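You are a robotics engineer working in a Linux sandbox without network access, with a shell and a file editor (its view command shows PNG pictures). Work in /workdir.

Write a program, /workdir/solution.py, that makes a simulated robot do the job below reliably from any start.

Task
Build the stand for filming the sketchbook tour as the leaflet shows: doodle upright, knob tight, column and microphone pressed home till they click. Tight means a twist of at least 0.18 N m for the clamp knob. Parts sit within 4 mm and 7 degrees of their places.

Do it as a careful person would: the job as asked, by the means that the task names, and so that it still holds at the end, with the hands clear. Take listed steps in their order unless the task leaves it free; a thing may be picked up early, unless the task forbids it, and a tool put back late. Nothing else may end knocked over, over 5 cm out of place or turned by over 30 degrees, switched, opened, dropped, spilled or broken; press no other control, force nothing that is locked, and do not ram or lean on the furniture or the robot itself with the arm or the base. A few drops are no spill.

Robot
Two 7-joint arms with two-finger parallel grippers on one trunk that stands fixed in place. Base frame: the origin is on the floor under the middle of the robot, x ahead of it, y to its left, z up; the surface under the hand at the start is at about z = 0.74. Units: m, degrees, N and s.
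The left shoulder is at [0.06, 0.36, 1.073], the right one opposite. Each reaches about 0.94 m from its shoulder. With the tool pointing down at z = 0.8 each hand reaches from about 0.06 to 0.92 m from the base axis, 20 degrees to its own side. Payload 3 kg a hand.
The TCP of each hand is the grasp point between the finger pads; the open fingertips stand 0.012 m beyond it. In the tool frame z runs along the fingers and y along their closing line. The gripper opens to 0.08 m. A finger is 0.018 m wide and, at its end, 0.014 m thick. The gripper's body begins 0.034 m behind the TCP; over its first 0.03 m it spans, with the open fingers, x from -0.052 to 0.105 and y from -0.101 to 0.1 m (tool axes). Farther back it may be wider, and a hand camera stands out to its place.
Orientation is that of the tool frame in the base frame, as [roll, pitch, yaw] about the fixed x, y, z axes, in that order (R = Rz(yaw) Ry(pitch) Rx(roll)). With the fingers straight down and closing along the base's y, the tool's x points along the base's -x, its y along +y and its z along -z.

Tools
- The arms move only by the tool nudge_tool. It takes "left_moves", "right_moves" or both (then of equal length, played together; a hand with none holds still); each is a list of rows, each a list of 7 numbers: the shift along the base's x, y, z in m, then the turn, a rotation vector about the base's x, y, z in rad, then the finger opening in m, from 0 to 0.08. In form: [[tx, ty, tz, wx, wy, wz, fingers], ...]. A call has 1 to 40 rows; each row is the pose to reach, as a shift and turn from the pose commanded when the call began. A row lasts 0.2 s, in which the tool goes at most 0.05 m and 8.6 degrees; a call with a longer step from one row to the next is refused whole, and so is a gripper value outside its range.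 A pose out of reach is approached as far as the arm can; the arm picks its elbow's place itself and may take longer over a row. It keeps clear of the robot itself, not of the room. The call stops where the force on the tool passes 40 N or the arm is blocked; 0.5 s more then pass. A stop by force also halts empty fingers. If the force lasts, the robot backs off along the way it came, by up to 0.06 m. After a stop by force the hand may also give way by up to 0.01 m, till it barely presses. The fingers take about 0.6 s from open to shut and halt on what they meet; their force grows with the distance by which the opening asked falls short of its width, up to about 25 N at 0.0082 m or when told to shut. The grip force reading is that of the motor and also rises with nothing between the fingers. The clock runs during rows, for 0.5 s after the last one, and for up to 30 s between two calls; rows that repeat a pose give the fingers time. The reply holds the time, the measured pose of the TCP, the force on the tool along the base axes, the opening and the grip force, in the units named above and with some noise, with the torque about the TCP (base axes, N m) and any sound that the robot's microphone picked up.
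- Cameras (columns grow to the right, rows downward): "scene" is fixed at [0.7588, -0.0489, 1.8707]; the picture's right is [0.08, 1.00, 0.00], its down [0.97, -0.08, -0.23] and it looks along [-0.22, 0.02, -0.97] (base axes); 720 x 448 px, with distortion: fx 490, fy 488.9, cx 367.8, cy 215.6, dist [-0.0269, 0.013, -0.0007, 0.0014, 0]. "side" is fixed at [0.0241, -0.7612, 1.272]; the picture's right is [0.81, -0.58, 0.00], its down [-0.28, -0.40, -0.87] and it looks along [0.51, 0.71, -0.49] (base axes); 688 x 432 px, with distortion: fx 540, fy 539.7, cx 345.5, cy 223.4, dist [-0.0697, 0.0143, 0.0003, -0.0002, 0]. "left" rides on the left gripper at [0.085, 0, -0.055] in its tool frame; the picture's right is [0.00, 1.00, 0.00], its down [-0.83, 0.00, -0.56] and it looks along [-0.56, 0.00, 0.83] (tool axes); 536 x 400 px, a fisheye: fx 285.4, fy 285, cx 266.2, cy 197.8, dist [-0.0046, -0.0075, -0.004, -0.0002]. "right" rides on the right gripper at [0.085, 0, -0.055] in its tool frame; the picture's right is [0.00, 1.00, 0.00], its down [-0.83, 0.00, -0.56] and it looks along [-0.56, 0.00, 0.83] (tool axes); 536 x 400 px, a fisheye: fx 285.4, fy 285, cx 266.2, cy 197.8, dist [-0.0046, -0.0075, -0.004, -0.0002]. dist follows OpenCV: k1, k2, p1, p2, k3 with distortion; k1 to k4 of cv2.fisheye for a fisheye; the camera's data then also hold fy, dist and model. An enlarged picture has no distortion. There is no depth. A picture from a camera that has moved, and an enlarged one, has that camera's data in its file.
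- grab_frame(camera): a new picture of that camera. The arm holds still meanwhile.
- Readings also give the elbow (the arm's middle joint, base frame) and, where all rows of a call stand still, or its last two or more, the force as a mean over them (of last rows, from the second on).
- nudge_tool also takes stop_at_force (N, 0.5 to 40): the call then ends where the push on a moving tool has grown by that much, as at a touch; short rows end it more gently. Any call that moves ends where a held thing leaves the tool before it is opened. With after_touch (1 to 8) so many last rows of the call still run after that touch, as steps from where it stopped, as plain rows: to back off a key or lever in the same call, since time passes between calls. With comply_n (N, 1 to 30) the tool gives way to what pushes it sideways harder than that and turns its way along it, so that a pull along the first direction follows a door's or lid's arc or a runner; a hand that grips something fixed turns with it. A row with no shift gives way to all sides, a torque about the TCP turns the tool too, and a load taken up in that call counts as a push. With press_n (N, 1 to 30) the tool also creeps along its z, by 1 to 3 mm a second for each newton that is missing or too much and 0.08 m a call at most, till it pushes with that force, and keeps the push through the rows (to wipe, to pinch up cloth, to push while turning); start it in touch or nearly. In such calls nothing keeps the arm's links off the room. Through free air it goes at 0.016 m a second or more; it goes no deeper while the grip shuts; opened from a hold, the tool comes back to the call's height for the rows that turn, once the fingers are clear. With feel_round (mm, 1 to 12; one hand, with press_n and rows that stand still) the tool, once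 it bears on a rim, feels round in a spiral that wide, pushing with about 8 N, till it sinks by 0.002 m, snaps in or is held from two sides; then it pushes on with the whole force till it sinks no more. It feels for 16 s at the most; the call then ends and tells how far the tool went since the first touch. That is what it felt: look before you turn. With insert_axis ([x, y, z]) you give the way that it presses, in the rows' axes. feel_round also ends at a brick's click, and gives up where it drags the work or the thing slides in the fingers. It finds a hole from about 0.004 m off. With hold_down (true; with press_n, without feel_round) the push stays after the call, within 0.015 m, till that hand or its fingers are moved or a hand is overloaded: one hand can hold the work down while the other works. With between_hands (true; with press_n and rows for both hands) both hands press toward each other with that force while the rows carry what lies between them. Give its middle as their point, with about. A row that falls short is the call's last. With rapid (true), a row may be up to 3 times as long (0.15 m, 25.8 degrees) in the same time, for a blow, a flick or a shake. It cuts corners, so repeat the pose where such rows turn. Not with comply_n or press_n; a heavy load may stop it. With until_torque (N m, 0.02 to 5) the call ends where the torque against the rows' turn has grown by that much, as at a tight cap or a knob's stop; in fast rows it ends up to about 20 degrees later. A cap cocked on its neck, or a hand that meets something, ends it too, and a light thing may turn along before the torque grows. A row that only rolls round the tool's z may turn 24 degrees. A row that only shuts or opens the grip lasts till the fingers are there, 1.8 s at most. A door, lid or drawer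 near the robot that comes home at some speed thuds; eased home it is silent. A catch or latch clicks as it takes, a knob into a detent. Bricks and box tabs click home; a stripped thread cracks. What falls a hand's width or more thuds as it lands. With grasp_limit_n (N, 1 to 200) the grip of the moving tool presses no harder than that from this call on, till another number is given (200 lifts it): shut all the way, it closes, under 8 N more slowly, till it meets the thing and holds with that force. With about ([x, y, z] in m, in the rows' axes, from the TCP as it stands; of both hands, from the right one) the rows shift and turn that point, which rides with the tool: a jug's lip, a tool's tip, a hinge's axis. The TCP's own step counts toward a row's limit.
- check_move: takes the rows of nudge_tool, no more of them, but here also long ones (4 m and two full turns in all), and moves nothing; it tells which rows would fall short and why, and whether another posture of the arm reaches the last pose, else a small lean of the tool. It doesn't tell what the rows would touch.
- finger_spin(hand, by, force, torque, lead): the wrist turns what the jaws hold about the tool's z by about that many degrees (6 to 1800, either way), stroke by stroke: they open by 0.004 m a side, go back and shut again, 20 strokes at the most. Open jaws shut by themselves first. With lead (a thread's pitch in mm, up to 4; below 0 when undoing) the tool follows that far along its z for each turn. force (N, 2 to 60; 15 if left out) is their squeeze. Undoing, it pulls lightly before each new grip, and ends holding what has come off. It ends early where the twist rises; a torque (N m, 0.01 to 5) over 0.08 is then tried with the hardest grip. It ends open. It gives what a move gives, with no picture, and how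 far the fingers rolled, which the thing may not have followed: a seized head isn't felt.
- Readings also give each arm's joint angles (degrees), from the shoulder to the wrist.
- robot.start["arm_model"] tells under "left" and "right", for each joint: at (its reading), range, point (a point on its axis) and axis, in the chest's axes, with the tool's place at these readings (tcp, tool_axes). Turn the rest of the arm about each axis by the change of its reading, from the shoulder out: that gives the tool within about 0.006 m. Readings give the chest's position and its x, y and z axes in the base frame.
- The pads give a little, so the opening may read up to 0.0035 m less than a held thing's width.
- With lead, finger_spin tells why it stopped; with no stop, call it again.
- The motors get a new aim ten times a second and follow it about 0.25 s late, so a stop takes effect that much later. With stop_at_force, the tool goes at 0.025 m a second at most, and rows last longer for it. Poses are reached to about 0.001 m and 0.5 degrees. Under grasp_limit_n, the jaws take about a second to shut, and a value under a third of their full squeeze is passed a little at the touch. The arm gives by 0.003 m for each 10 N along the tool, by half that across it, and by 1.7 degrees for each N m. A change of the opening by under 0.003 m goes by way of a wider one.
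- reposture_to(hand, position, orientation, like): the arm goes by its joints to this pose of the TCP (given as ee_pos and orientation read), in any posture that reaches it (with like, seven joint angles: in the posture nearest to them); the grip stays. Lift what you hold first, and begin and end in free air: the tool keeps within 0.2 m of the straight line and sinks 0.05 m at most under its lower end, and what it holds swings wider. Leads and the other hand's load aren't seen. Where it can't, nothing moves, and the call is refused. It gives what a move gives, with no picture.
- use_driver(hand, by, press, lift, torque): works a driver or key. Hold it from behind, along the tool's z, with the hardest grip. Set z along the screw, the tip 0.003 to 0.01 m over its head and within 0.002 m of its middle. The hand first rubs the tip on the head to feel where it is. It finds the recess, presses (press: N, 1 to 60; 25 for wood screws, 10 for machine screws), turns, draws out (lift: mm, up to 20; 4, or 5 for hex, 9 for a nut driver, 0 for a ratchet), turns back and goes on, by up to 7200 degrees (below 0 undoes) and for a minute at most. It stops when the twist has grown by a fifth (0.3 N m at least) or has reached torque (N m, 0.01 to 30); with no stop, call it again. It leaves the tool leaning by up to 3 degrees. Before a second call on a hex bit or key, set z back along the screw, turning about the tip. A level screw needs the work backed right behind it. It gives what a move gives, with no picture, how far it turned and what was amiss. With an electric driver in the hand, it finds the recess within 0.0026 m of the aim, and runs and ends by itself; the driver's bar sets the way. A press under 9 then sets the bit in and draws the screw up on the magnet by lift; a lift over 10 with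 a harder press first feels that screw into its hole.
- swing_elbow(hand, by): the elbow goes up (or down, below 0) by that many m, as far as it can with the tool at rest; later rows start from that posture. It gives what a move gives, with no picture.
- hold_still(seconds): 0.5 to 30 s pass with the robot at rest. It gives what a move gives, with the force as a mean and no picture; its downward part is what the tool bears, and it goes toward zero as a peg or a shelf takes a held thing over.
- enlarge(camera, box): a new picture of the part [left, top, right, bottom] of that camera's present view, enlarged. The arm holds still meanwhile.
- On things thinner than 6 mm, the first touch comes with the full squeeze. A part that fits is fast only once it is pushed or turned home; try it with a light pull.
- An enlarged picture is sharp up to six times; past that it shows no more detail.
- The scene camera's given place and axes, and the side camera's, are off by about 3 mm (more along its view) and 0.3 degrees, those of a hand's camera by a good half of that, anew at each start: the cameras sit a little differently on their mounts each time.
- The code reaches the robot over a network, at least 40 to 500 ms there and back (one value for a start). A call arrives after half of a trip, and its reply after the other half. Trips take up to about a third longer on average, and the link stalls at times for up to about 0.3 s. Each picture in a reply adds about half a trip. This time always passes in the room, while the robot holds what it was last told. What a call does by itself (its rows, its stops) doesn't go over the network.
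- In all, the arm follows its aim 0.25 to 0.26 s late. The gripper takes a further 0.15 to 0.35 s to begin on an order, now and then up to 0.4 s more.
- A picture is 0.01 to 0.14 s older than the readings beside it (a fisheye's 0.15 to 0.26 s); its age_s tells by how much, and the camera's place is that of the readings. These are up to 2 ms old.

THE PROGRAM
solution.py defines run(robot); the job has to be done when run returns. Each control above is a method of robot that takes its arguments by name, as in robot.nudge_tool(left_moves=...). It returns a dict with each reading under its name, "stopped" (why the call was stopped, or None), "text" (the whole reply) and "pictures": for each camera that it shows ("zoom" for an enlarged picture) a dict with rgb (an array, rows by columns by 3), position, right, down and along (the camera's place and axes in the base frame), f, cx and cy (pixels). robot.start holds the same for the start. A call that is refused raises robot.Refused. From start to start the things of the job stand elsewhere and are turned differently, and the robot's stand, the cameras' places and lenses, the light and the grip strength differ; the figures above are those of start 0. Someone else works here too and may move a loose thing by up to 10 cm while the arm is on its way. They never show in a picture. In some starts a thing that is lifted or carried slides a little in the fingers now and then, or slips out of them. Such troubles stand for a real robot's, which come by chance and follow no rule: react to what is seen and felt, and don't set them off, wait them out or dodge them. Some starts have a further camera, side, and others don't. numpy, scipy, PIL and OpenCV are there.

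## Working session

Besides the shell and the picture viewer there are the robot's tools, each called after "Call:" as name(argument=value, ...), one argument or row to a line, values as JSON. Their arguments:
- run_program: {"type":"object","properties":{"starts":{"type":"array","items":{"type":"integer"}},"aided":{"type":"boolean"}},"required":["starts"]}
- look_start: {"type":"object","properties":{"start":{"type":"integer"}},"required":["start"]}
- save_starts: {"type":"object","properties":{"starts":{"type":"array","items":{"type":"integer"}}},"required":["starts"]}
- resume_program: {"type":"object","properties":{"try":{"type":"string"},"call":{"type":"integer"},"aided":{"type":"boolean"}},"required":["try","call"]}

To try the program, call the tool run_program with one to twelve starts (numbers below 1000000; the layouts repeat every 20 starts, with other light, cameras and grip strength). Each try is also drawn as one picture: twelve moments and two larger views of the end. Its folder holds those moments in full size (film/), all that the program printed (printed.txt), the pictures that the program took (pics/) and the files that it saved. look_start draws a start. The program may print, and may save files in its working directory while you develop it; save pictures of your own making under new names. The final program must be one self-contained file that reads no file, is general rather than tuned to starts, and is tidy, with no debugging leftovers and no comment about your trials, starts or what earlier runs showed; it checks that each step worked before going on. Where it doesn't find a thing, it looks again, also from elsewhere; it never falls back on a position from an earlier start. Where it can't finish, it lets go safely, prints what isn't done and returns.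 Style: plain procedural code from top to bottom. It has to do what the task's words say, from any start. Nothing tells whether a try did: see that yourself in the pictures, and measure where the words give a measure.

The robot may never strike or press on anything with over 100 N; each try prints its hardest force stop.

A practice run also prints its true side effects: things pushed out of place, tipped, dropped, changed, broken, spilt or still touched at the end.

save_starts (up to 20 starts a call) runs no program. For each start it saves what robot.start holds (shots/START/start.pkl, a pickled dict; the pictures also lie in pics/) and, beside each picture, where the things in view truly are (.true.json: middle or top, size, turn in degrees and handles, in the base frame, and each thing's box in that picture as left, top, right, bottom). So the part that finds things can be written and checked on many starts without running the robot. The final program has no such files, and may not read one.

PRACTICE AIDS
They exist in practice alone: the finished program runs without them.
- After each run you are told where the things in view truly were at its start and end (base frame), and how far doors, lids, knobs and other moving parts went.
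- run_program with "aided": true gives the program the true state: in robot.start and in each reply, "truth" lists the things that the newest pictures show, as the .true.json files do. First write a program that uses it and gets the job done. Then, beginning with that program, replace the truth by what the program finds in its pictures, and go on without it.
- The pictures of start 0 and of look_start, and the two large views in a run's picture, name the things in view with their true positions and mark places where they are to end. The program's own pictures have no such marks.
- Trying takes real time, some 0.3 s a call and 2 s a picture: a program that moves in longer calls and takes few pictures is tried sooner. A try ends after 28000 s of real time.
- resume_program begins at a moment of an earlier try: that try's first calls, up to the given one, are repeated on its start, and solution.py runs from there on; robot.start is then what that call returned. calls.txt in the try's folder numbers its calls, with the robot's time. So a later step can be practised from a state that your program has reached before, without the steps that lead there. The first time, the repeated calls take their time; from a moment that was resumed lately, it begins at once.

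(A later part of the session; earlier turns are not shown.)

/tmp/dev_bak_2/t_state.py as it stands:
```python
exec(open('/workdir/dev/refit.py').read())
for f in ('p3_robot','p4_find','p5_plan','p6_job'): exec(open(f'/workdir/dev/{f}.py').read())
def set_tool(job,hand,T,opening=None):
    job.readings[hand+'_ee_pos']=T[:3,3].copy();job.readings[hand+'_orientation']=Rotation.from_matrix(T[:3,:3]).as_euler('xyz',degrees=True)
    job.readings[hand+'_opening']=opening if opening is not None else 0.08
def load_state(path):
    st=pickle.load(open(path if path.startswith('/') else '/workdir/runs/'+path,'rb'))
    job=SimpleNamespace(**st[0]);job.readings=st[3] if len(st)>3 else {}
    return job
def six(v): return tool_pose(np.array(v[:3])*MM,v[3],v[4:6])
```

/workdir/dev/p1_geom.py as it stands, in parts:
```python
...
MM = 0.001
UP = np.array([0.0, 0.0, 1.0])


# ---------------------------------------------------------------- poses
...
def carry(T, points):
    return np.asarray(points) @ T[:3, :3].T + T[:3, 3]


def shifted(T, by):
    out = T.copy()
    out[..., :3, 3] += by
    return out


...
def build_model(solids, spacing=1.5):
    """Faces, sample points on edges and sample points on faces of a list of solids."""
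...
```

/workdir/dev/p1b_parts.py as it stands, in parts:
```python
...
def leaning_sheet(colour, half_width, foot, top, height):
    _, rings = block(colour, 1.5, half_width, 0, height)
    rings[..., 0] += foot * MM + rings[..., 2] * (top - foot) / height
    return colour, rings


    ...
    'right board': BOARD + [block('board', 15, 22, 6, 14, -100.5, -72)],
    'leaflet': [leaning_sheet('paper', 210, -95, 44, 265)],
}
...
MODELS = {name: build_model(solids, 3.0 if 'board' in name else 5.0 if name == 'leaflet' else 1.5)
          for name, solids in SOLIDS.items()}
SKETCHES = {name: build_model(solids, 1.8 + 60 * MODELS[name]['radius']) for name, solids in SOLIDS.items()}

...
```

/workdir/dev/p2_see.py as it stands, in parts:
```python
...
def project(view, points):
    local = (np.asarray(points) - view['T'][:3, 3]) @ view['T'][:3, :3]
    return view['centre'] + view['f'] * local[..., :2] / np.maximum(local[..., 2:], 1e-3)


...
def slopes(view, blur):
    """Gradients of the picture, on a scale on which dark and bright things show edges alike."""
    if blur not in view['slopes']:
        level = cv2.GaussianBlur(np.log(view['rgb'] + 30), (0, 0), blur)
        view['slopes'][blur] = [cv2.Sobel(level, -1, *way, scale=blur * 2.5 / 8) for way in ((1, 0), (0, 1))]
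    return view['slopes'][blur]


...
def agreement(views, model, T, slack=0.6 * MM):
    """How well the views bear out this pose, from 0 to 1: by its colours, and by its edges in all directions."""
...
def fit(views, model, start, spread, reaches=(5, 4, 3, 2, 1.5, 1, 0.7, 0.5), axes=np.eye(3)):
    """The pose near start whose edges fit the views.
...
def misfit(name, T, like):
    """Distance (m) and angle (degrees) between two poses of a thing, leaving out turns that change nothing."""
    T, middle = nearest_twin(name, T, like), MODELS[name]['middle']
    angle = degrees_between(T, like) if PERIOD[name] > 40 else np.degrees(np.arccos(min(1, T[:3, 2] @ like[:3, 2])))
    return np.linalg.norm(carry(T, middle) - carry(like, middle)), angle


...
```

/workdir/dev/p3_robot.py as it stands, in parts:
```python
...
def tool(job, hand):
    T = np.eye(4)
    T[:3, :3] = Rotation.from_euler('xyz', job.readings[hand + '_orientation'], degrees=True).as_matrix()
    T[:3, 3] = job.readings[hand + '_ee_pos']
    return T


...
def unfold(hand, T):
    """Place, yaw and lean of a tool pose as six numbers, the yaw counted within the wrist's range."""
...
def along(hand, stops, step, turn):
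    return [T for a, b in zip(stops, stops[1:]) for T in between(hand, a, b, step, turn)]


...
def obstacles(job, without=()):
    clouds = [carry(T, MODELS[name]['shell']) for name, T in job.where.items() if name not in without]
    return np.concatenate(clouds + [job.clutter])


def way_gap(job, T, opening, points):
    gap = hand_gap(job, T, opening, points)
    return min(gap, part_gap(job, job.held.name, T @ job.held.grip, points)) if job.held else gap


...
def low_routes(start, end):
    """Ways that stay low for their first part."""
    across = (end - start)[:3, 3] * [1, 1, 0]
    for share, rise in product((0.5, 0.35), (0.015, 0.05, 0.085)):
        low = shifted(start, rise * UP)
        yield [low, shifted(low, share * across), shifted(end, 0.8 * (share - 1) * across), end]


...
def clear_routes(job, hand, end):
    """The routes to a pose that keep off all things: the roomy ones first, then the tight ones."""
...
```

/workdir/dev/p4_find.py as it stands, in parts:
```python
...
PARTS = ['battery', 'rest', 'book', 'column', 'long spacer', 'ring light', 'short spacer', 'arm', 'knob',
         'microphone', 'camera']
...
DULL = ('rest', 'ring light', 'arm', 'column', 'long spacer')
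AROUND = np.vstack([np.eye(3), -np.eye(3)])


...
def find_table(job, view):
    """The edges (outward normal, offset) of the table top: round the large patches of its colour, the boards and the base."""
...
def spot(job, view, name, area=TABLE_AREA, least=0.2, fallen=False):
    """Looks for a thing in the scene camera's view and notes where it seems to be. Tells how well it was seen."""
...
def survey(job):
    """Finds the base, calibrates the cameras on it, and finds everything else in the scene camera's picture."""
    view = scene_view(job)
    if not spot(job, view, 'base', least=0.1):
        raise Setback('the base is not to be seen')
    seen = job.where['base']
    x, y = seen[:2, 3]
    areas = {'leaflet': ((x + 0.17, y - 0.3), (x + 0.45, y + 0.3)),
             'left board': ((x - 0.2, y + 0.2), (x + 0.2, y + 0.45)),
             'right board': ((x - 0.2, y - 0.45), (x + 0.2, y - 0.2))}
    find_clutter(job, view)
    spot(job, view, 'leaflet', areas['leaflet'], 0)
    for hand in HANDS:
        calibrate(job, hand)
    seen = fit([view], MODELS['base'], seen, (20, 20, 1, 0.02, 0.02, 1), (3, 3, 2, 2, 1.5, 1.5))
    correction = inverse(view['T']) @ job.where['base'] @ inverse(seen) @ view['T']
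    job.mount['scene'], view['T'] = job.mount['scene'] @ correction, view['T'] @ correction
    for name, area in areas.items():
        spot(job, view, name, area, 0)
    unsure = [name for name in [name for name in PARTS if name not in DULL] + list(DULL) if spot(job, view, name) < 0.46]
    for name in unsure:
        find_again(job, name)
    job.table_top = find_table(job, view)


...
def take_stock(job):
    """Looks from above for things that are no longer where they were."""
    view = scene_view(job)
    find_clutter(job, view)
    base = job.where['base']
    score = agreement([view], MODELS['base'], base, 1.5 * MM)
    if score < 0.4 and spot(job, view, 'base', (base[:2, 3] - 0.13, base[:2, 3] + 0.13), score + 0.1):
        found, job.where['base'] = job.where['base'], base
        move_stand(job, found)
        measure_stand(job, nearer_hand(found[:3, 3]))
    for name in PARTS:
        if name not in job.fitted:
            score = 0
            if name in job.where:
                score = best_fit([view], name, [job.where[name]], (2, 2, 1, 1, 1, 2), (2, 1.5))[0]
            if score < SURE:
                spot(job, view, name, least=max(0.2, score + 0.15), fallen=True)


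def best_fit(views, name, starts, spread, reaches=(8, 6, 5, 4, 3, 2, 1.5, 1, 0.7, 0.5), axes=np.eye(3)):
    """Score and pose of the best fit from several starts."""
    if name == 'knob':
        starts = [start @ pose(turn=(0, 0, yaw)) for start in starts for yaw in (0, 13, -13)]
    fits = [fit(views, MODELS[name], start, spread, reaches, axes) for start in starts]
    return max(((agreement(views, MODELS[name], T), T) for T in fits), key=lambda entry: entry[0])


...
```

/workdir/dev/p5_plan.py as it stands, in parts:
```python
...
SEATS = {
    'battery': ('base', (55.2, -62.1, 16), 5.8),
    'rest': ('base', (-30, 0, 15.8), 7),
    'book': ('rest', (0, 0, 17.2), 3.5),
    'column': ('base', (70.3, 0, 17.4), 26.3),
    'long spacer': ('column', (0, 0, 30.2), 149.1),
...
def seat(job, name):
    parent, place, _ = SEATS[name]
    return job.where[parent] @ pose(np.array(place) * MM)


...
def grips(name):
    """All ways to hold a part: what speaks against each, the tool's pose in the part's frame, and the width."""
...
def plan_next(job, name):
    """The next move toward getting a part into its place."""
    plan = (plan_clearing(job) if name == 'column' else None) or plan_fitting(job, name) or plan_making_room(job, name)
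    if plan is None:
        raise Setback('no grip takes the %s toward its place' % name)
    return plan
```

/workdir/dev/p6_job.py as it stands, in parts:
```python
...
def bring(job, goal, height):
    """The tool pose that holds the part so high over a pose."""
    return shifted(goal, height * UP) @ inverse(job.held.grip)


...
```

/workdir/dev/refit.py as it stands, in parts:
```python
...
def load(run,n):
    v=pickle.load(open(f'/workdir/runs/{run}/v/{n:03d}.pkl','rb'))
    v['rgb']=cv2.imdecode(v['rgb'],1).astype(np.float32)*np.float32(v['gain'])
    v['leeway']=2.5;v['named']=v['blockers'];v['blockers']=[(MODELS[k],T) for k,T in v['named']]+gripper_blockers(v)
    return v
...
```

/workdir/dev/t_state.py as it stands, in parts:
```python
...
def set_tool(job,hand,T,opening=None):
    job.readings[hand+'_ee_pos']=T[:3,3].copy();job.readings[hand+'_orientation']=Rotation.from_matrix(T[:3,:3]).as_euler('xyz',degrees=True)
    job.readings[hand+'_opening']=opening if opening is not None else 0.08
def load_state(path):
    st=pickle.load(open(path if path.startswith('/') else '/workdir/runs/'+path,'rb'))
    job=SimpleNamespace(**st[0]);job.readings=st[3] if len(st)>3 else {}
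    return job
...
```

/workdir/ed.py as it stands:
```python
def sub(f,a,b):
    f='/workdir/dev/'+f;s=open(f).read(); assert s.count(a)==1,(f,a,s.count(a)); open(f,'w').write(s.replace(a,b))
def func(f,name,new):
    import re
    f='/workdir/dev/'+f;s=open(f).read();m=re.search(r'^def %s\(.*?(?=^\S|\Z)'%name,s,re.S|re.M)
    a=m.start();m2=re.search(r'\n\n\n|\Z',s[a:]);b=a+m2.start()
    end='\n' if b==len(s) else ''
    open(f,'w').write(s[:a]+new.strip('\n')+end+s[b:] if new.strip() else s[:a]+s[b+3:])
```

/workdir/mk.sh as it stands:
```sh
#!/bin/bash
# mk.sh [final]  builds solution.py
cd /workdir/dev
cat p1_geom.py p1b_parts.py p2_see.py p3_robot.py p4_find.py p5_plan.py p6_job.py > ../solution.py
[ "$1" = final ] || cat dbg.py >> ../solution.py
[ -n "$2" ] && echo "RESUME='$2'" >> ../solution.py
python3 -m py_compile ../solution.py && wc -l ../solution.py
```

```bash
cd /workdir; cat > /tmp/t1.py <<'EOF'
exec(open('/workdir/dev/t_state.py').read())
job=load_state('017_start34/state_171_heldlongspacer.pkl')
print(job.table_top.shape if job.table_top is not None else None)
h=job.held;hand=h.hand
set_tool(job,hand,shifted(tool(job,hand),LIFT*UP),0.026)
end=bring(job,seat(job,h.name),(SEATS[h.name][2]+15)*MM)
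start=tool(job,hand)
print(unfold(hand,start),unfold(hand,end))
print((job.table_top @ (*start[:2, 3], 1)).max())
pts=obstacles(job)
for r in low_routes(start,end):
    print([int(way_gap(job,T,0.026,pts)/MM) for T in along(hand,[start]+r,0.015,8)])
for r in islice(clear_routes(job,hand,end),3):
    print([T[:3,3].round(3).tolist() for T in r])
EOF
OMP_NUM_THREADS=1 python3 /tmp/t1.py
```

```text
(11, 3)
[  0.34  -0.35   0.83  24.84 -18.98  40.8 ] [  0.62  -0.05   1.01 179.89   0.07 -44.95]
-0.009499999999999842
[25, 25, 25, 25, 25, 25, 25, 25, 25, 25, 25, 25, 25, 25, 25, 25, 17, 19, 25, 25, 25, 25, 25, 25, 25, 25, 25, 25, 25, 25, 25, 25, 25, 25, 25, 25, 25, 25, 25, 25, 25, 25, 25, 25, 25, 25, 25, 25, 25, 25, 25, 17, 15, 15, 14]
[25, 25, 25, 25, 25, 25, 25, 25, 25, 25, 25, 25, 25, 25, 25, 25, 25, 25, 24, 25, 25, 25, 25, 25, 25, 25, 25, 25, 25, 25, 25, 25, 25, 25, 25, 25, 25, 25, 25, 25, 25, 25, 25, 25, 25, 25, 25, 25, 25, 25, 25, 25, 25, 17, 15, 15, 14]
[25, 25, 25, 25, 25, 25, 25, 25, 25, 25, 25, 25, 25, 25, 25, 25, 25, 25, 25, 25, 25, 25, 25, 25, 25, 25, 25, 25, 25, 25, 25, 25, 25, 25, 25, 25, 25, 25, 25, 25, 25, 25, 25, 25, 25, 25, 25, 25, 25, 25, 25, 25, 25, 25, 25, 17, 15, 15, 14]
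[25, 25, 25, 25, 25, 25, 25, 25, 25, 25, 25, 25, 25, 25, 25, 25, 25, 25, 25, 25, 25, 25, 25, 25, 25, 25, 25, 25, 25, 25, 25, 25, 25, 25, 25, 25, 25, 25, 25, 25, 25, 25, 25, 25, 25, 25, 25, 25, 25, 25, 25, 16, 15, 15, 14]
[25, 25, 25, 25, 25, 25, 25, 25, 25, 25, 25, 25, 25, 25, 25, 25, 25, 25, 25, 25, 25, 25, 25, 25, 25, 25, 25, 25, 25, 25, 25, 25, 25, 25, 25, 25, 25, 25, 25, 25, 25, 25, 25, 25, 25, 25, 25, 25, 25, 25, 25, 25, 25, 16, 15, 15, 14]
[25, 25, 25, 25, 25, 25, 25, 25, 25, 25, 25, 25, 25, 25, 25, 25, 25, 25, 25, 25, 25, 25, 25, 25, 25, 25, 25, 25, 25, 25, 25, 25, 25, 25, 25, 25, 25, 25, 25, 25, 25, 25, 25, 25, 25, 25, 25, 25, 25, 25, 25, 25, 25, 25, 25, 16, 15, 15, 14]
[[0.344, -0.351, 1.053], [0.625, -0.05, 1.053], [0.625, -0.05, 1.013]]
[[0.344, -0.351, 1.093], [0.625, -0.05, 1.093], [0.625, -0.05, 1.013]]
[[0.408, -0.32, 1.053], [0.585, -0.107, 1.053], [0.625, -0.05, 1.013]]
```

```bash
cd /workdir; PYTHONPATH=. python3 - <<'EOF'
from ed import *
func('p3_robot.py','low_routes','''
def low_routes(start, end):
    """Ways that stay low for their first part."""
    across, over = (end - start)[:3, 3] * [1, 1, 0], shifted(end, 0.03 * UP)
    for share, rise in product((0.5, 0.35), (0.015, 0.05, 0.085)):
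        low = shifted(start, rise * UP)
        yield [low, shifted(low, share * across), shifted(over, 0.8 * (share - 1) * across), over, end]
''')
EOF
OMP_NUM_THREADS=1 python3 /tmp/t1.py | tail -3; cat dev/p2_see.py
```

```text
[[0.344, -0.351, 0.882], [0.485, -0.2, 0.882], [0.513, -0.17, 1.043], [0.625, -0.05, 1.043], [0.625, -0.05, 1.013]]
[[0.344, -0.351, 0.917], [0.485, -0.2, 0.917], [0.513, -0.17, 1.043], [0.625, -0.05, 1.043], [0.625, -0.05, 1.013]]
[[0.344, -0.351, 0.847], [0.443, -0.245, 0.847], [0.479, -0.206, 1.043], [0.625, -0.05, 1.043], [0.625, -0.05, 1.013]]


# ---------------------------------------------------------------- seeing a known shape

def make_view(picture, camera, gain=(1.0, 1.0, 1.0)):
    """An enlarged picture with its camera's pose, in colours freed of the camera's cast."""
    T = np.eye(4)
    axes = np.array([picture['right'], picture['down'], picture['along']]).T
    T[:3, :3] = Rotation.from_matrix(axes).as_matrix()
    T[:3, 3] = picture['position']
    rgb = picture['rgb'].astype(np.float32) * np.float32(gain)
    return dict(T=T, f=picture['f'], centre=np.array([picture['cx'], picture['cy']]), rgb=rgb,
                leeway=1.0 if camera == 'scene' else 2.5, blockers=[], slopes={})


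def project(view, points):
    local = (np.asarray(points) - view['T'][:3, 3]) @ view['T'][:3, :3]
    return view['centre'] + view['f'] * local[..., :2] / np.maximum(local[..., 2:], 1e-3)


def sample(image, pixels):
    grid = np.ascontiguousarray(pixels.reshape(len(pixels), -1, 2), np.float32)
    out = cv2.remap(image, grid, None, cv2.INTER_LINEAR, borderMode=cv2.BORDER_REPLICATE)
    return out.reshape(pixels.shape[:-1] + image.shape[2:])


def in_picture(view, pixels, margin=3):
    height, width = view['rgb'].shape[:2]
    return ((pixels > margin) & (pixels < np.array([width, height]) - 1 - margin)).all(-1)


def hidden(model, eye, points):
    """Which points lie behind a face of the model, seen from the eye; all in the model's frame."""
    faces = model['faces'] - eye
    reach = np.einsum('ij,ij->i', faces[:, 0], model['normals'])
    faces, normals, reach = faces[reach < 0], model['normals'][reach < 0], reach[reach < 0]
    rays = points - eye
    covered = rays @ normals.T < reach - 0.05 * MM
    for k in range(4):
        covered &= rays @ np.cross(faces[:, k], faces[:, (k + 1) % 4]).T <= 1e-14
    return covered.any(1)


def unblocked(view, model, T, points):
    """Which points (in the model's frame) the view shows."""
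    eye = view['T'][:3, 3]
    world = carry(T, points)
    seen = in_picture(view, project(view, world)) & ~hidden(model, carry(inverse(T), eye), points)
    sight = unit(carry(T, model['middle']) - eye)
    cone = model['radius'] / np.linalg.norm(carry(T, model['middle']) - eye)
    for other, place in view['blockers']:
        way = carry(place, other['middle']) - eye
        in_line = np.linalg.norm(np.cross(way, sight)) < other['radius'] + 1.3 * cone * np.linalg.norm(way)
        if other is not model and in_line and seen.any():
            back = inverse(place)
            seen[seen] = ~hidden(other, carry(back, eye), carry(back, world[seen]))
    return seen


def visible_edges(view, model, T):
    """Indices of the edge points that the view shows, and whether each lies on an outline."""
    eye = carry(inverse(T), view['T'][:3, 3])
    facing = np.einsum('ijk,ik->ij', model['normals'][model['sides']], unit(eye - model['points']))
    outline = (facing.max(1) > 0) & (facing.min(1) <= 0)
    index = np.flatnonzero(outline | (model['crease'] & (facing.min(1) > 0.08)))
    index = index[unblocked(view, model, T, model['points'][index])]
    return index, outline[index]


def edge_pixels(view, model, T, index):
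    """Pixel, unit normal and share of the picture (pixels of length) of edge points."""
    pixels = project(view, carry(T, model['points'][index]))
    run = project(view, carry(T, model['points'][index] + model['tangents'][index])) - pixels
    return pixels, unit(run[:, ::-1] * [1, -1]), np.linalg.norm(run, axis=1)


def polarity(view, model, T, index, pixels, normals):
    """+1 where an outline has to grow brighter along its normal, -1 where darker, 0 where either may be."""
    faces = model['sides'][index]
    outward = model['normals'][faces].sum(1)
    outward = project(view, carry(T, model['points'][index] + MM * outward)) - pixels
    shade = np.select([model['colours'][faces[:, 0]] == colour for colour in SHADES], list(SHADES.values()))
    return -shade * np.sign(np.einsum('ij,ij->i', outward, normals))


def slopes(view, blur):
    """Gradients of the picture, on a scale on which dark and bright things show edges alike."""
    if blur not in view['slopes']:
        level = cv2.GaussianBlur(np.log(view['rgb'] + 30), (0, 0), blur)
        view['slopes'][blur] = [cv2.Sobel(level, -1, *way, scale=blur * 2.5 / 8) for way in ((1, 0), (0, 1))]
    return view['slopes'][blur]


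def nearest_edges(view, pixels, normals, reach, signs):
    """Offset (pixels) and strength of the best edge of the picture along each normal."""
    blur = 1.1 if reach < 8 else 1.8
    steps = np.arange(-np.ceil(reach) - 1, np.ceil(reach) + 2)
    line = pixels[:, None] + steps[:, None] * normals[:, None]
    gx, gy = (sample(image, line) for image in slopes(view, blur))
    nx, ny = normals[:, None, :1], normals[:, None, 1:]
    across = gx * nx + gy * ny
    profile = np.linalg.norm(across, axis=2) * (across.sum(2) * signs[:, None] >= 0)
    askew = np.linalg.norm(gx * ny - gy * nx, axis=2)
    before, here, after = profile[:, :-2], profile[:, 1:-1], profile[:, 2:]
    strength = np.maximum(here - 1.5 * askew[:, 1:-1], 0) * (here >= before) * (here > after)
    best = np.argmax(np.sqrt(strength) * np.exp(-(steps[1:-1] / reach) ** 2), axis=1)
    before, here, after, strength = (a[np.arange(len(best)), best] for a in (before, here, after, strength))
    fine = 0.5 * (after - before) / np.maximum(2 * here - before - after, 1e-6)
    return steps[best + 1] + np.clip(fine, -0.5, 0.5), strength


def edge_equations(view, model, T, reach, about):
    """Linear equations (rows, offsets in m, weights) for the small move of T that puts its edges on the picture's."""
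    index, outline = visible_edges(view, model, T)
    if len(index) < 4:
        return np.zeros((0, 6)), np.zeros(0), np.zeros(0), index
    world = carry(T, model['points'][index])
    axes, eye = view['T'][:3, :3], view['T'][:3, 3]
    pixels, normals, share = edge_pixels(view, model, T, index)
    scale = view['f'] / ((world - eye) @ axes[:, 2])
    signs = outline * polarity(view, model, T, index, pixels, normals)
    offset, strength = nearest_edges(view, pixels, normals, max(2.5, reach * np.median(scale)), signs)
    lean = np.einsum('ij,ij->i', normals, pixels - view['centre']) / view['f']
    push = np.column_stack([normals, -lean]) @ axes.T
    weight = strength ** 2 / (strength ** 2 + 0.12 ** 2) * np.minimum(share / scale / (1.5 * MM), 2)
    return np.column_stack([push, np.cross(world - about, push)]), offset / scale, weight, index


def stitch(tiles):
    """One picture from enlarged pictures of a fixed camera."""
    f = min(tile['f'] for tile in tiles)
    spans = np.array([[(np.array(corner) - [tile['cx'], tile['cy']]) * f / tile['f']
                       for corner in ([0, 0], tile['rgb'].shape[1::-1])] for tile in tiles])
    centre = -spans[:, 0].min(0)
    size = tuple(int(n) for n in spans[:, 1].max(0) + centre)
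    rgb = np.zeros((size[1], size[0], 3), np.uint8)
    for tile, span in zip(tiles, spans):
        warp = np.column_stack([np.eye(2) * f / tile['f'], span[0] + centre])
        covered = cv2.warpAffine(np.full(tile['rgb'].shape[:2], 255, np.uint8), warp, size) == 255
        rgb[covered] = cv2.warpAffine(tile['rgb'], warp, size)[covered]
    return dict(tiles[0], rgb=rgb, f=f, cx=centre[0], cy=centre[1])


def floor_plan(view, low, high, z, cell):
    """The picture as it falls on a level plane (rows along x, columns along y), and where it has data."""
    xs, ys = (np.arange(low[k], high[k], cell) for k in (0, 1))
    grid = np.stack([*np.meshgrid(xs, ys, indexing='ij'), np.full((len(xs), len(ys)), z)], -1)
    pixels = project(view, grid)
    spread = np.median(np.linalg.norm(np.diff(pixels[::8, ::8], axis=0), axis=2)) / 8
    rgb = cv2.GaussianBlur(view['rgb'], (0, 0), 0.4 * spread) if spread > 1.5 else view['rgb']
    return sample(rgb, pixels), in_picture(view, pixels), grid


def tones(rgb):
    level = np.log(rgb + 15)
    return np.stack([level[..., 0] - level[..., 1], level[..., 2] - level[..., 1], level.mean(-1)], -1)


def likeness(tone, colour, leeway=1.0):
    """How well tones fit a named colour, from 0 to 1."""
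    low, high = np.array(COLOURS[colour], np.float32).T
    softness = np.float32([0.03, 0.03, 0.15]) + np.float32([0.1, 0.1, 0]) * np.minimum(abs(low), abs(high))
    beyond = np.maximum(np.maximum(low - tone, tone - high), 0) / (leeway * softness)
    return np.exp(-0.5 * (beyond ** 2).sum(-1))


def table_gain(view, table_z):
    """Factors for red, green and blue that give the bare table top its usual colour."""
    rgb, shown, _ = floor_plan(view, (0.42, -0.75), (1.0, 0.35), table_z, 6 * MM)
    tone = tones(rgb[shown])
    centre = np.array([0, -0.08, np.median(tone[:, 2])])
    for width in (0.12, 0.08, 0.05, 0.04, 0.04):
        weight = np.exp(-0.5 * (((tone - centre) / [width, 1.3 * width, 0.35]) ** 2).sum(1)) + 1e-12
        centre = weight @ tone / weight.sum()
    return TABLE_COLOUR / (weight @ rgb[shown] / weight.sum())


def visible_skin(view, model, T):
    """Points on the faces that the view shows (base frame), their colours and their shares of the picture."""
    eye = carry(inverse(T), view['T'][:3, 3])
    facing = np.einsum('ij,ij->i', model['normals'][model['skin_face']], unit(eye - model['skin']))
    index = np.flatnonzero(facing > 0.15)
    index = index[::1 + len(index) // 600]
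    index = index[unblocked(view, model, T, model['skin'][index])]
    return carry(T, model['skin'][index]), model['colours'][model['skin_face'][index]], facing[index]


def agreement(views, model, T, slack=0.6 * MM):
    """How well the views bear out this pose, from 0 to 1: by its colours, and by its edges in all directions."""
    edge_sum = edge_total = colour_sum = colour_total = 0.0
    for view in views:
        index, outline = visible_edges(view, model, T)
        points, colours, shares = visible_skin(view, model, T)
        if len(index) < 8 or len(points) < 4:
            continue
        pixels, normals, share = edge_pixels(view, model, T, index)
        scale = view['f'] / ((carry(T, model['middle']) - view['T'][:3, 3]) @ view['T'][:3, 2])
        tolerance = max(1.2, slack * scale)
        signs = outline * polarity(view, model, T, index, pixels, normals)
        offset, strength = nearest_edges(view, pixels, normals, 2 * tolerance, signs)
        weight = share / scale * np.where(outline, 1, 0.5)
        support = strength ** 2 / (strength ** 2 + 0.07 ** 2) * np.exp(-0.5 * (offset / tolerance) ** 2)
        found, wanted = (np.linalg.det((normals.T * w) @ normals) for w in (weight * support, weight))
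        edge_sum += weight.sum() * np.sqrt(max(found, 0) / (wanted + 1e-3 * weight.sum() ** 2))
        edge_total += weight.sum()
        tone = tones(sample(view['rgb'], project(view, points)))
        for colour in set(colours):
            mine = colours == colour
            weight = shares[mine] / np.sqrt(shares[mine].sum())
            colour_sum += weight @ likeness(tone[mine], colour, view['leeway'])
            colour_total += weight.sum()
    return edge_sum / edge_total * colour_sum / colour_total if edge_total else 0.0


def fit(views, model, start, spread, reaches=(5, 4, 3, 2, 1.5, 1, 0.7, 0.5), axes=np.eye(3)):
    """The pose near start whose edges fit the views.

    spread is how far it may be from start (three mm, three degrees) along and about the axes."""
    about = carry(start, model['middle'])
    frame = np.kron(np.eye(2), axes)
    stiffness = frame @ np.diag((MM / (np.array(spread) * ([MM] * 3 + [np.pi / 180] * 3))) ** 2) @ frame.T
    T = start
    for reach in reaches:
        middle = carry(T, model['middle'])
        matrix = stiffness.copy()
        target = stiffness @ np.concatenate([about - middle, turn_between(T, start)])
        for view in views:
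            rows, offsets, weight, _ = edge_equations(view, model, T, reach * MM, middle)
            weight = weight / (1 + (offsets / (0.4 * reach * MM)) ** 2)
            matrix += rows.T @ (rows * weight[:, None])
            target += rows.T @ (weight * offsets)
        T = nudged(T, np.linalg.solve(matrix, target), middle)
    return T


def fit_with_camera(views, model, start, spread, reaches=(12, 12, 9, 9, 6, 6, 4, 4, 4, 3, 3, 2, 2, 1.5, 1, 1, 0.7)):
    """The pose of a thing together with the error in the mount of the camera that took the views."""
    spread = np.concatenate([spread, (0.6, 0.6, 1.0, 0.06, 0.06, 0.04)]) * np.tile([MM] * 3 + [np.pi / 180] * 3, 2)
    stiffness = np.diag((MM / spread) ** 2)
    T, mount = start, np.eye(4)
    for reach in reaches:
        about = T[:3, 3]
        matrix = stiffness.copy()
        target = stiffness @ np.concatenate([start[:3, 3] - about, turn_between(T, start),
                                             -mount[:3, 3], turn_between(mount, np.eye(4))])
        for view in views:
            camera = view['T'] @ mount
            rows, offsets, weight, index = edge_equations(dict(view, T=camera), model, T, reach * MM, about)
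            weight = weight / (1 + (offsets / (0.4 * reach * MM)) ** 2)
            arms = carry(T, model['points'][index[:len(rows)]]) - camera[:3, 3]
            rows = np.column_stack([rows, -rows[:, :3] @ camera[:3, :3], np.cross(rows[:, :3], arms) @ camera[:3, :3]])
            matrix += rows.T @ (rows * weight[:, None])
            target += rows.T @ (weight * offsets)
        step = np.linalg.solve(matrix, target)
        T, mount = nudged(T, step[:6], about), mount @ pose(step[6:9], np.degrees(step[9:]))
    return T, mount


def resting(name, turn, place=(0, 0, 0)):
    """Pose of a thing that is turned so and lies on a level surface with its middle over a place."""
    T = pose(turn=turn)
    model = MODELS[name]
    middle = carry(T, model['middle'])
    return shifted(T, np.array(place) - [middle[0], middle[1], carry(T, model['faces'])[..., 2].min()])


def search(view, name, lies, low, high, z, keep=4):
    """The likeliest poses of a thing in a part of the table, found by trying every place and turn.

    lies are the ways in which it may lie, as (turn, yaws)."""
    model = SKETCHES[name]
    cell = max(2 * MM, model['radius'] / 40)
    eye = view['T'][:3, 3]
    height = max(carry(resting(name, turn), model['middle'])[2] for turn, _ in lies)
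    level = z + min(height, 20 * MM)
    rim = int((1.2 * model['radius'] + 30 * MM) / cell)
    rgb, shown, grid = floor_plan(view, np.array(low) - rim * cell, np.array(high) + rim * cell, level, cell / 2)
    gx, gy = slopes(dict(rgb=rgb, slopes={}), 1.0)[::-1]
    layers = {}
    for k in range(8):
        c, s = np.cos(k * np.pi / 8), np.sin(k * np.pi / 8)
        strength = np.maximum(np.linalg.norm(c * gx + s * gy, axis=2) - np.linalg.norm(s * gx - c * gy, axis=2), 0)
        response = cv2.dilate(np.float32(shown * strength ** 2 / (strength ** 2 + 0.1 ** 2)), np.ones((3, 3)))
        layers[k] = np.ascontiguousarray(cv2.GaussianBlur(response, (0, 0), 1.2)[::2, ::2])
    tone = tones(rgb[::2, ::2])
    for colour in set(model['colours']):
        layers[colour] = np.float32(likeness(tone, colour, view['leeway']) * shown[::2, ::2])
    grid = grid[::2, ::2]
    main = max(set(model['colours']), key=lambda colour: (model['colours'][model['skin_face']] == colour).sum())
    whole = dict(view, f=1.0, centre=np.array([50.0, 50.0]), rgb=np.empty((100, 100, 0)), blockers=[])
    side = max(8, int((eye[2] - z) * min(0.25 / cell, 1.2 / height)))
    found = []
    for top in range(rim, grid.shape[0] - rim, side):
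        for left in range(rim, grid.shape[1] - rim, side):
            rows, columns = min(side, grid.shape[0] - rim - top), min(side, grid.shape[1] - rim - left)
            if layers[main][top - rim // 2:top + rows + rim // 2, left - rim // 2:left + columns + rim // 2].sum() < 8:
                continue
            anchor = grid[top + rows // 2, left + columns // 2]

            def average(points, keys, weights):
                flat = eye + (points - eye) * ((level - eye[2]) / (points[:, 2:] - eye[2]))
                steps = np.clip(np.rint((flat - anchor)[:, :2] / cell), -rim, rim).astype(int) + [top, left]
                total = np.zeros((rows, columns), np.float32)
                for (i, j), key, weight in zip(steps, keys, np.float32(weights / weights.sum())):
                    total += weight * layers[key][i:i + rows, j:j + columns]
                return total

            for turn, yaws in lies:
                lying = resting(name, turn)
                for yaw in yaws:
                    T = pose((anchor[0], anchor[1], z), (0, 0, yaw)) @ lying
                    index, outline = visible_edges(whole, model, T)
                    points, colours, shares = visible_skin(whole, model, T)
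                    if len(index) < 8 or len(points) < 4:
                        continue
                    run = model['tangents'][index] @ T[:3, :3].T
                    edge = carry(T, model['points'][index])
                    run -= (edge - eye) * run[:, 2:] / (edge[:, 2:] - eye[2])
                    angles = np.arctan2(run[:, 0], -run[:, 1])
                    bins = np.rint(angles / (np.pi / 8)).astype(int) % 8
                    lengths = np.linalg.norm(run, axis=1) * np.where(outline, 1, 0.5)
                    lengthwise = np.cos(2 * angles - np.angle(lengths @ np.exp(2j * angles))) > 0
                    shares = shares / np.sqrt([shares[colours == colour].sum() for colour in colours])
                    score = average(points, colours, shares)
                    for some in (lengthwise, ~lengthwise):
                        score *= np.sqrt(average(edge[some], bins[some], lengths[some]))
                    for _ in range(2):
                        i, j = np.unravel_index(np.argmax(score), score.shape)
                        found.append((score[i, j], shifted(T, grid[top + i, left + j] - anchor)))
                        score[max(0, i - 8):i + 9, max(0, j - 8):j + 9] = 0
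    chosen = []
    for score, T in sorted(found, key=lambda entry: -entry[0]):
        if len(chosen) < keep and score > 0.02 and not any(alike(name, T, other, 10 * MM, 25) for other in chosen):
            chosen.append(T)
    return chosen


def twins(name, T):
    """The poses in which a thing looks as it does in T."""
    turns = [pose(turn=(0, 0, yaw)) for yaw in range(0, 360, PERIOD[name] or 15)]
    if name in ('battery', 'long spacer', 'short spacer'):
        over = pose(2 * MODELS[name]['middle'] * UP, (180, 0, 0))
        turns += [over @ turn for turn in turns]
    return [T @ turn for turn in turns]


def nearest_twin(name, T, like):
    return min(twins(name, T), key=lambda twin: -np.trace(twin[:3, :3].T @ like[:3, :3]))


def misfit(name, T, like):
    """Distance (m) and angle (degrees) between two poses of a thing, leaving out turns that change nothing."""
    T, middle = nearest_twin(name, T, like), MODELS[name]['middle']
    angle = degrees_between(T, like) if PERIOD[name] > 40 else np.degrees(np.arccos(min(1, T[:3, 2] @ like[:3, 2])))
    return np.linalg.norm(carry(T, middle) - carry(like, middle)), angle


def alike(name, T, like, shift, angle):
    apart, turned_by = misfit(name, T, like)
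    return apart < shift and turned_by < angle


def ways_to_lie(name, fallen=False):
    """How a thing lies when it is laid out, or else may lie after a fall, as (turn, yaws)."""
    step = np.clip(0.25 / MODELS[name]['radius'], 3, 10)
    if name not in TUMBLES:
        return [((0, 0, 0), np.arange(-24, 25, step))]
    upright = [] if name == 'column' else [((0, 0, 0), np.arange(0, PERIOD[name] or 1, step))]
    return upright + [(turn, np.arange(0, 360, step)) for turn in TUMBLES[name] if fallen or not upright]


def sightings(view, name, lies, low, high, z, keep=4):
    """Fitted (score, pose) of a thing in one view, the best first."""
    model = MODELS[name]
    found = []
    for T in search(view, name, lies, low, high, z, keep):
        wide = max(1, model['radius'] / 0.1)
        spread = (20, 20, 1.5, 1, 1, 20) if name in TUMBLES else (20, 20, 0.02, 0.005, 0.005, 20)
        T = fit([view], model, T, spread, np.array([4, 3, 3, 2, 2]) * wide)
        found.append((agreement([view], model, T, wide * MM), T))
    return sorted(found, key=lambda entry: -entry[0])
```

```bash
cd /workdir; cat > /tmp/t2.py <<'EOF'
import resource,time
R=lambda t:print(t,resource.getrusage(0).ru_maxrss//1024,'MB','%.1f'%time.process_time())
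R('start')
exec(open('/workdir/dev/p1_geom.py').read()); R('imports')
for f in ('p1b_parts','p2_see','p3_robot','p4_find','p5_plan','p6_job'): exec(open(f'/workdir/dev/{f}.py').read())
R('models')
import pickle,glob
cv2.setNumThreads(1)
run='017_start39'
f=sorted(glob.glob(f'runs/{run}/v/*_scene.pkl'))[0]
view=pickle.load(open(f,'rb'));view['rgb']=cv2.imread(f[:-3]+'jpg')[...,::-1].astype(np.float32);view['slopes']={}
print(view['rgb'].shape)
st=pickle.load(open(sorted(glob.glob(f'runs/{run}/state_*_battery.pkl'))[0],'rb'))
job=SimpleNamespace(**st[0]);old=dict(job.where);job.where={}
R('view')
print(spot(job,view,'base',least=0.1));R('base')
x,y=job.where['base'][:2,3]
areas = {'leaflet': ((x + 0.17, y - 0.3), (x + 0.45, y + 0.3)),
             'left board': ((x - 0.2, y + 0.2), (x + 0.2, y + 0.45)),
             'right board': ((x - 0.2, y - 0.45), (x + 0.2, y - 0.2))}
for n,a in areas.items(): print(n,spot(job,view,n,a,0),(job.where[n]-old[n])[:3,3]/MM)
R('furniture')
for n in [name for name in PARTS if name not in DULL] + list(DULL):
    s=spot(job,view,n);R('%s %.2f %s'%(n,s,np.round(misfit(n,job.where[n],old[n]),4)))
job.table_top=find_table(job,view);R('table')
for n in PARTS: grips(n)
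R('grips')
for n in PARTS[:4]:
    p=plan_next(job,n);job.fitted.append(n);job.where[n]=seat(job,n)
R('plans')
EOF
OMP_NUM_THREADS=1 python3 /tmp/t2.py
```

```text
start 10 MB 0.0
imports 77 MB 0.3
models 88 MB 0.7
(1293, 2072, 3)
view 129 MB 0.8
0.7662990373457761
base 251 MB 3.4
leaflet 0.5751807973484075 [8.33536093 4.29680437 0.00887982]
left board 0.6689665996423051 [0.98737597 2.92926808 0.00613365]
right board 0.4726542238884377 [ 9.72014580e-02  1.05958768e+00 -4.33499125e-05]
furniture 310 MB 6.5
battery 0.78 [0.0028 0.4808] 356 MB 8.2
book 0.78 [0.0042 0.2689] 362 MB 10.4
short spacer 0.52 [0.0057 4.8399] 362 MB 11.9
knob 0.53 [0.0044 0.1034] 362 MB 13.1
microphone 0.63 [0.0039 0.2384] 362 MB 14.5
camera 0.77 [0.0031 0.168 ] 362 MB 16.6
rest 0.44 [0.0026 0.6485] 383 MB 21.0
ring light 0.70 [0.003  0.2001] 383 MB 28.8
arm 0.54 [0.0034 1.6005] 395 MB 38.1
column 0.62 [2.7000e-03 3.3049e+00] 395 MB 47.0
long spacer 0.62 [0.0036 0.1306] 395 MB 52.1
table 395 MB 52.2
grips 395 MB 57.4
plans 395 MB 74.3
```

```bash
cd /workdir; cp -r dev /tmp/dev_bak_4; PYTHONPATH=. python3 - <<'EOF'
from ed import *
sub('p2_see.py','''    xs, ys = (np.arange(low[k], high[k], cell) for k in (0, 1))
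    grid = np.stack([*np.meshgrid(xs, ys, indexing='ij'), np.full((len(xs), len(ys)), z)], -1)
    pixels = project(view, grid)
''','''    xs, ys = (np.float32(np.arange(low[k], high[k], cell)) for k in (0, 1))
    grid = np.stack(np.broadcast_arrays(xs[:, None], ys, np.float32(z)), -1)
    pixels = np.array([np.float32(project(view, row)) for row in grid])
''')
sub('p2_see.py','''def hidden(model, eye, points):''','''def cropped(view, name, T):
    """The part of a view that lies round a thing."""
    pixels = project(view, carry(T, MODELS[name]['faces'][:, 0])[:, None] + 0.03 * AROUND).reshape(-1, 2)
    left, top = np.clip(pixels.min(0), 0, np.array(view['rgb'].shape[1::-1]) - 9).astype(int)
    right, bottom = np.maximum(pixels.max(0), (left + 9, top + 9)).astype(int)
    return dict(view, rgb=view['rgb'][top:bottom, left:right], centre=view['centre'] - (left, top), slopes={})


def hidden(model, eye, points):''')
sub('p2_see.py','''        T = fit([view], model, T, spread, np.array([4, 3, 3, 2, 2]) * wide)
        found.append((agreement([view], model, T, wide * MM), T))''','''        close = [cropped(view, name, T)]
        T = fit(close, model, T, spread, np.array([4, 3, 3, 2, 2]) * wide)
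        found.append((agreement(close, model, T, wide * MM), T))''')
sub('p4_find.py','''AROUND = np.vstack([np.eye(3), -np.eye(3)])
''','')
sub('p1_geom.py','''UP = np.array([0.0, 0.0, 1.0])
''','''UP = np.array([0.0, 0.0, 1.0])
AROUND = np.vstack([np.eye(3), -np.eye(3)])
''')
sub('p4_find.py','''seen = fit([view], MODELS['base'], seen,''','''seen = fit([cropped(view, 'base', seen)], MODELS['base'], seen,''')
sub('p4_find.py','''score = agreement([view], MODELS['base'], base, 1.5 * MM)''','''score = agreement([cropped(view, 'base', base)], MODELS['base'], base, 1.5 * MM)''')
sub('p4_find.py','''                score = best_fit([view], name, [job.where[name]], (2, 2, 1, 1, 1, 2), (2, 1.5))[0]''','''                T = job.where[name]
                score = best_fit([cropped(view, name, T)], name, [T], (2, 2, 1, 1, 1, 2), (2, 1.5))[0]''')
sub('p1b_parts.py',"""[leaning_sheet('paper', 210, -95, 44, 265)]""","""[leaning_sheet('paper', 210, -95, 44, 265), leaning_sheet('paper', 200, 72, 51, 200)]""")
sub('p2_see.py','''    gx, gy = slopes(dict(rgb=rgb, slopes={}), 1.0)[::-1]
    layers = {}
    for k in range(8):
        c, s = np.cos(k * np.pi / 8), np.sin(k * np.pi / 8)
''','''    gx, gy = slopes(dict(rgb=rgb, slopes={}), 1.0)[::-1]
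    layers = {}
    for k in range(8):
        c, s = np.float32([np.cos(k * np.pi / 8), np.sin(k * np.pi / 8)])
''')
EOF
OMP_NUM_THREADS=1 python3 /tmp/t2.py
```

```text
start 10 MB 0.0
imports 77 MB 0.3
models 88 MB 0.8
(1293, 2072, 3)
view 129 MB 0.9
0.7662968491160795
base 215 MB 2.7
leaflet 0.5210740412318804 [5.85038883 3.89659735 0.03583196]
left board 0.6689604119583815 [0.98740314 2.92923829 0.00613625]
right board 0.47265096662258094 [ 9.71289680e-02  1.05957658e+00 -4.30719347e-05]
furniture 215 MB 5.2
battery 0.78 [0.0028 0.481 ] 280 MB 6.1
book 0.78 [0.0042 0.2692] 284 MB 7.5
short spacer 0.52 [0.0057 4.8401] 284 MB 8.3
knob 0.53 [0.0044 0.1034] 284 MB 9.0
microphone 0.63 [0.0039 0.2401] 284 MB 9.7
camera 0.77 [0.0031 0.1681] 284 MB 11.1
rest 0.44 [0.0026 0.6485] 297 MB 15.4
ring light 0.70 [0.003  0.2002] 297 MB 23.2
arm 0.54 [0.0034 1.6005] 304 MB 37.3
column 0.62 [2.700e-03 3.305e+00] 304 MB 42.9
long spacer 0.62 [0.0036 0.1264] 304 MB 45.0
table 304 MB 45.0
grips 304 MB 47.3
plans 304 MB 65.4
```

```bash
cd /workdir; PYTHONPATH=. python3 - <<'EOF'
from ed import *
sub('p1b_parts.py',"""[leaning_sheet('paper', 210, -95, 44, 265), leaning_sheet('paper', 200, 72, 51, 200)]""","""[leaning_sheet('paper', 210, -95, 44, 265)]""")
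sub('p1b_parts.py',"""SKETCHES = {""","""LEAFLET_PROP = build_model([leaning_sheet('paper', 200, 72, 51, 200)], 10.0)
MODELS['leaflet']['shell'] = np.concatenate([MODELS['leaflet']['shell'], LEAFLET_PROP['shell']])
SKETCHES = {""")
EOF
./mk.sh
```

```text
2298 ../solution.py
```

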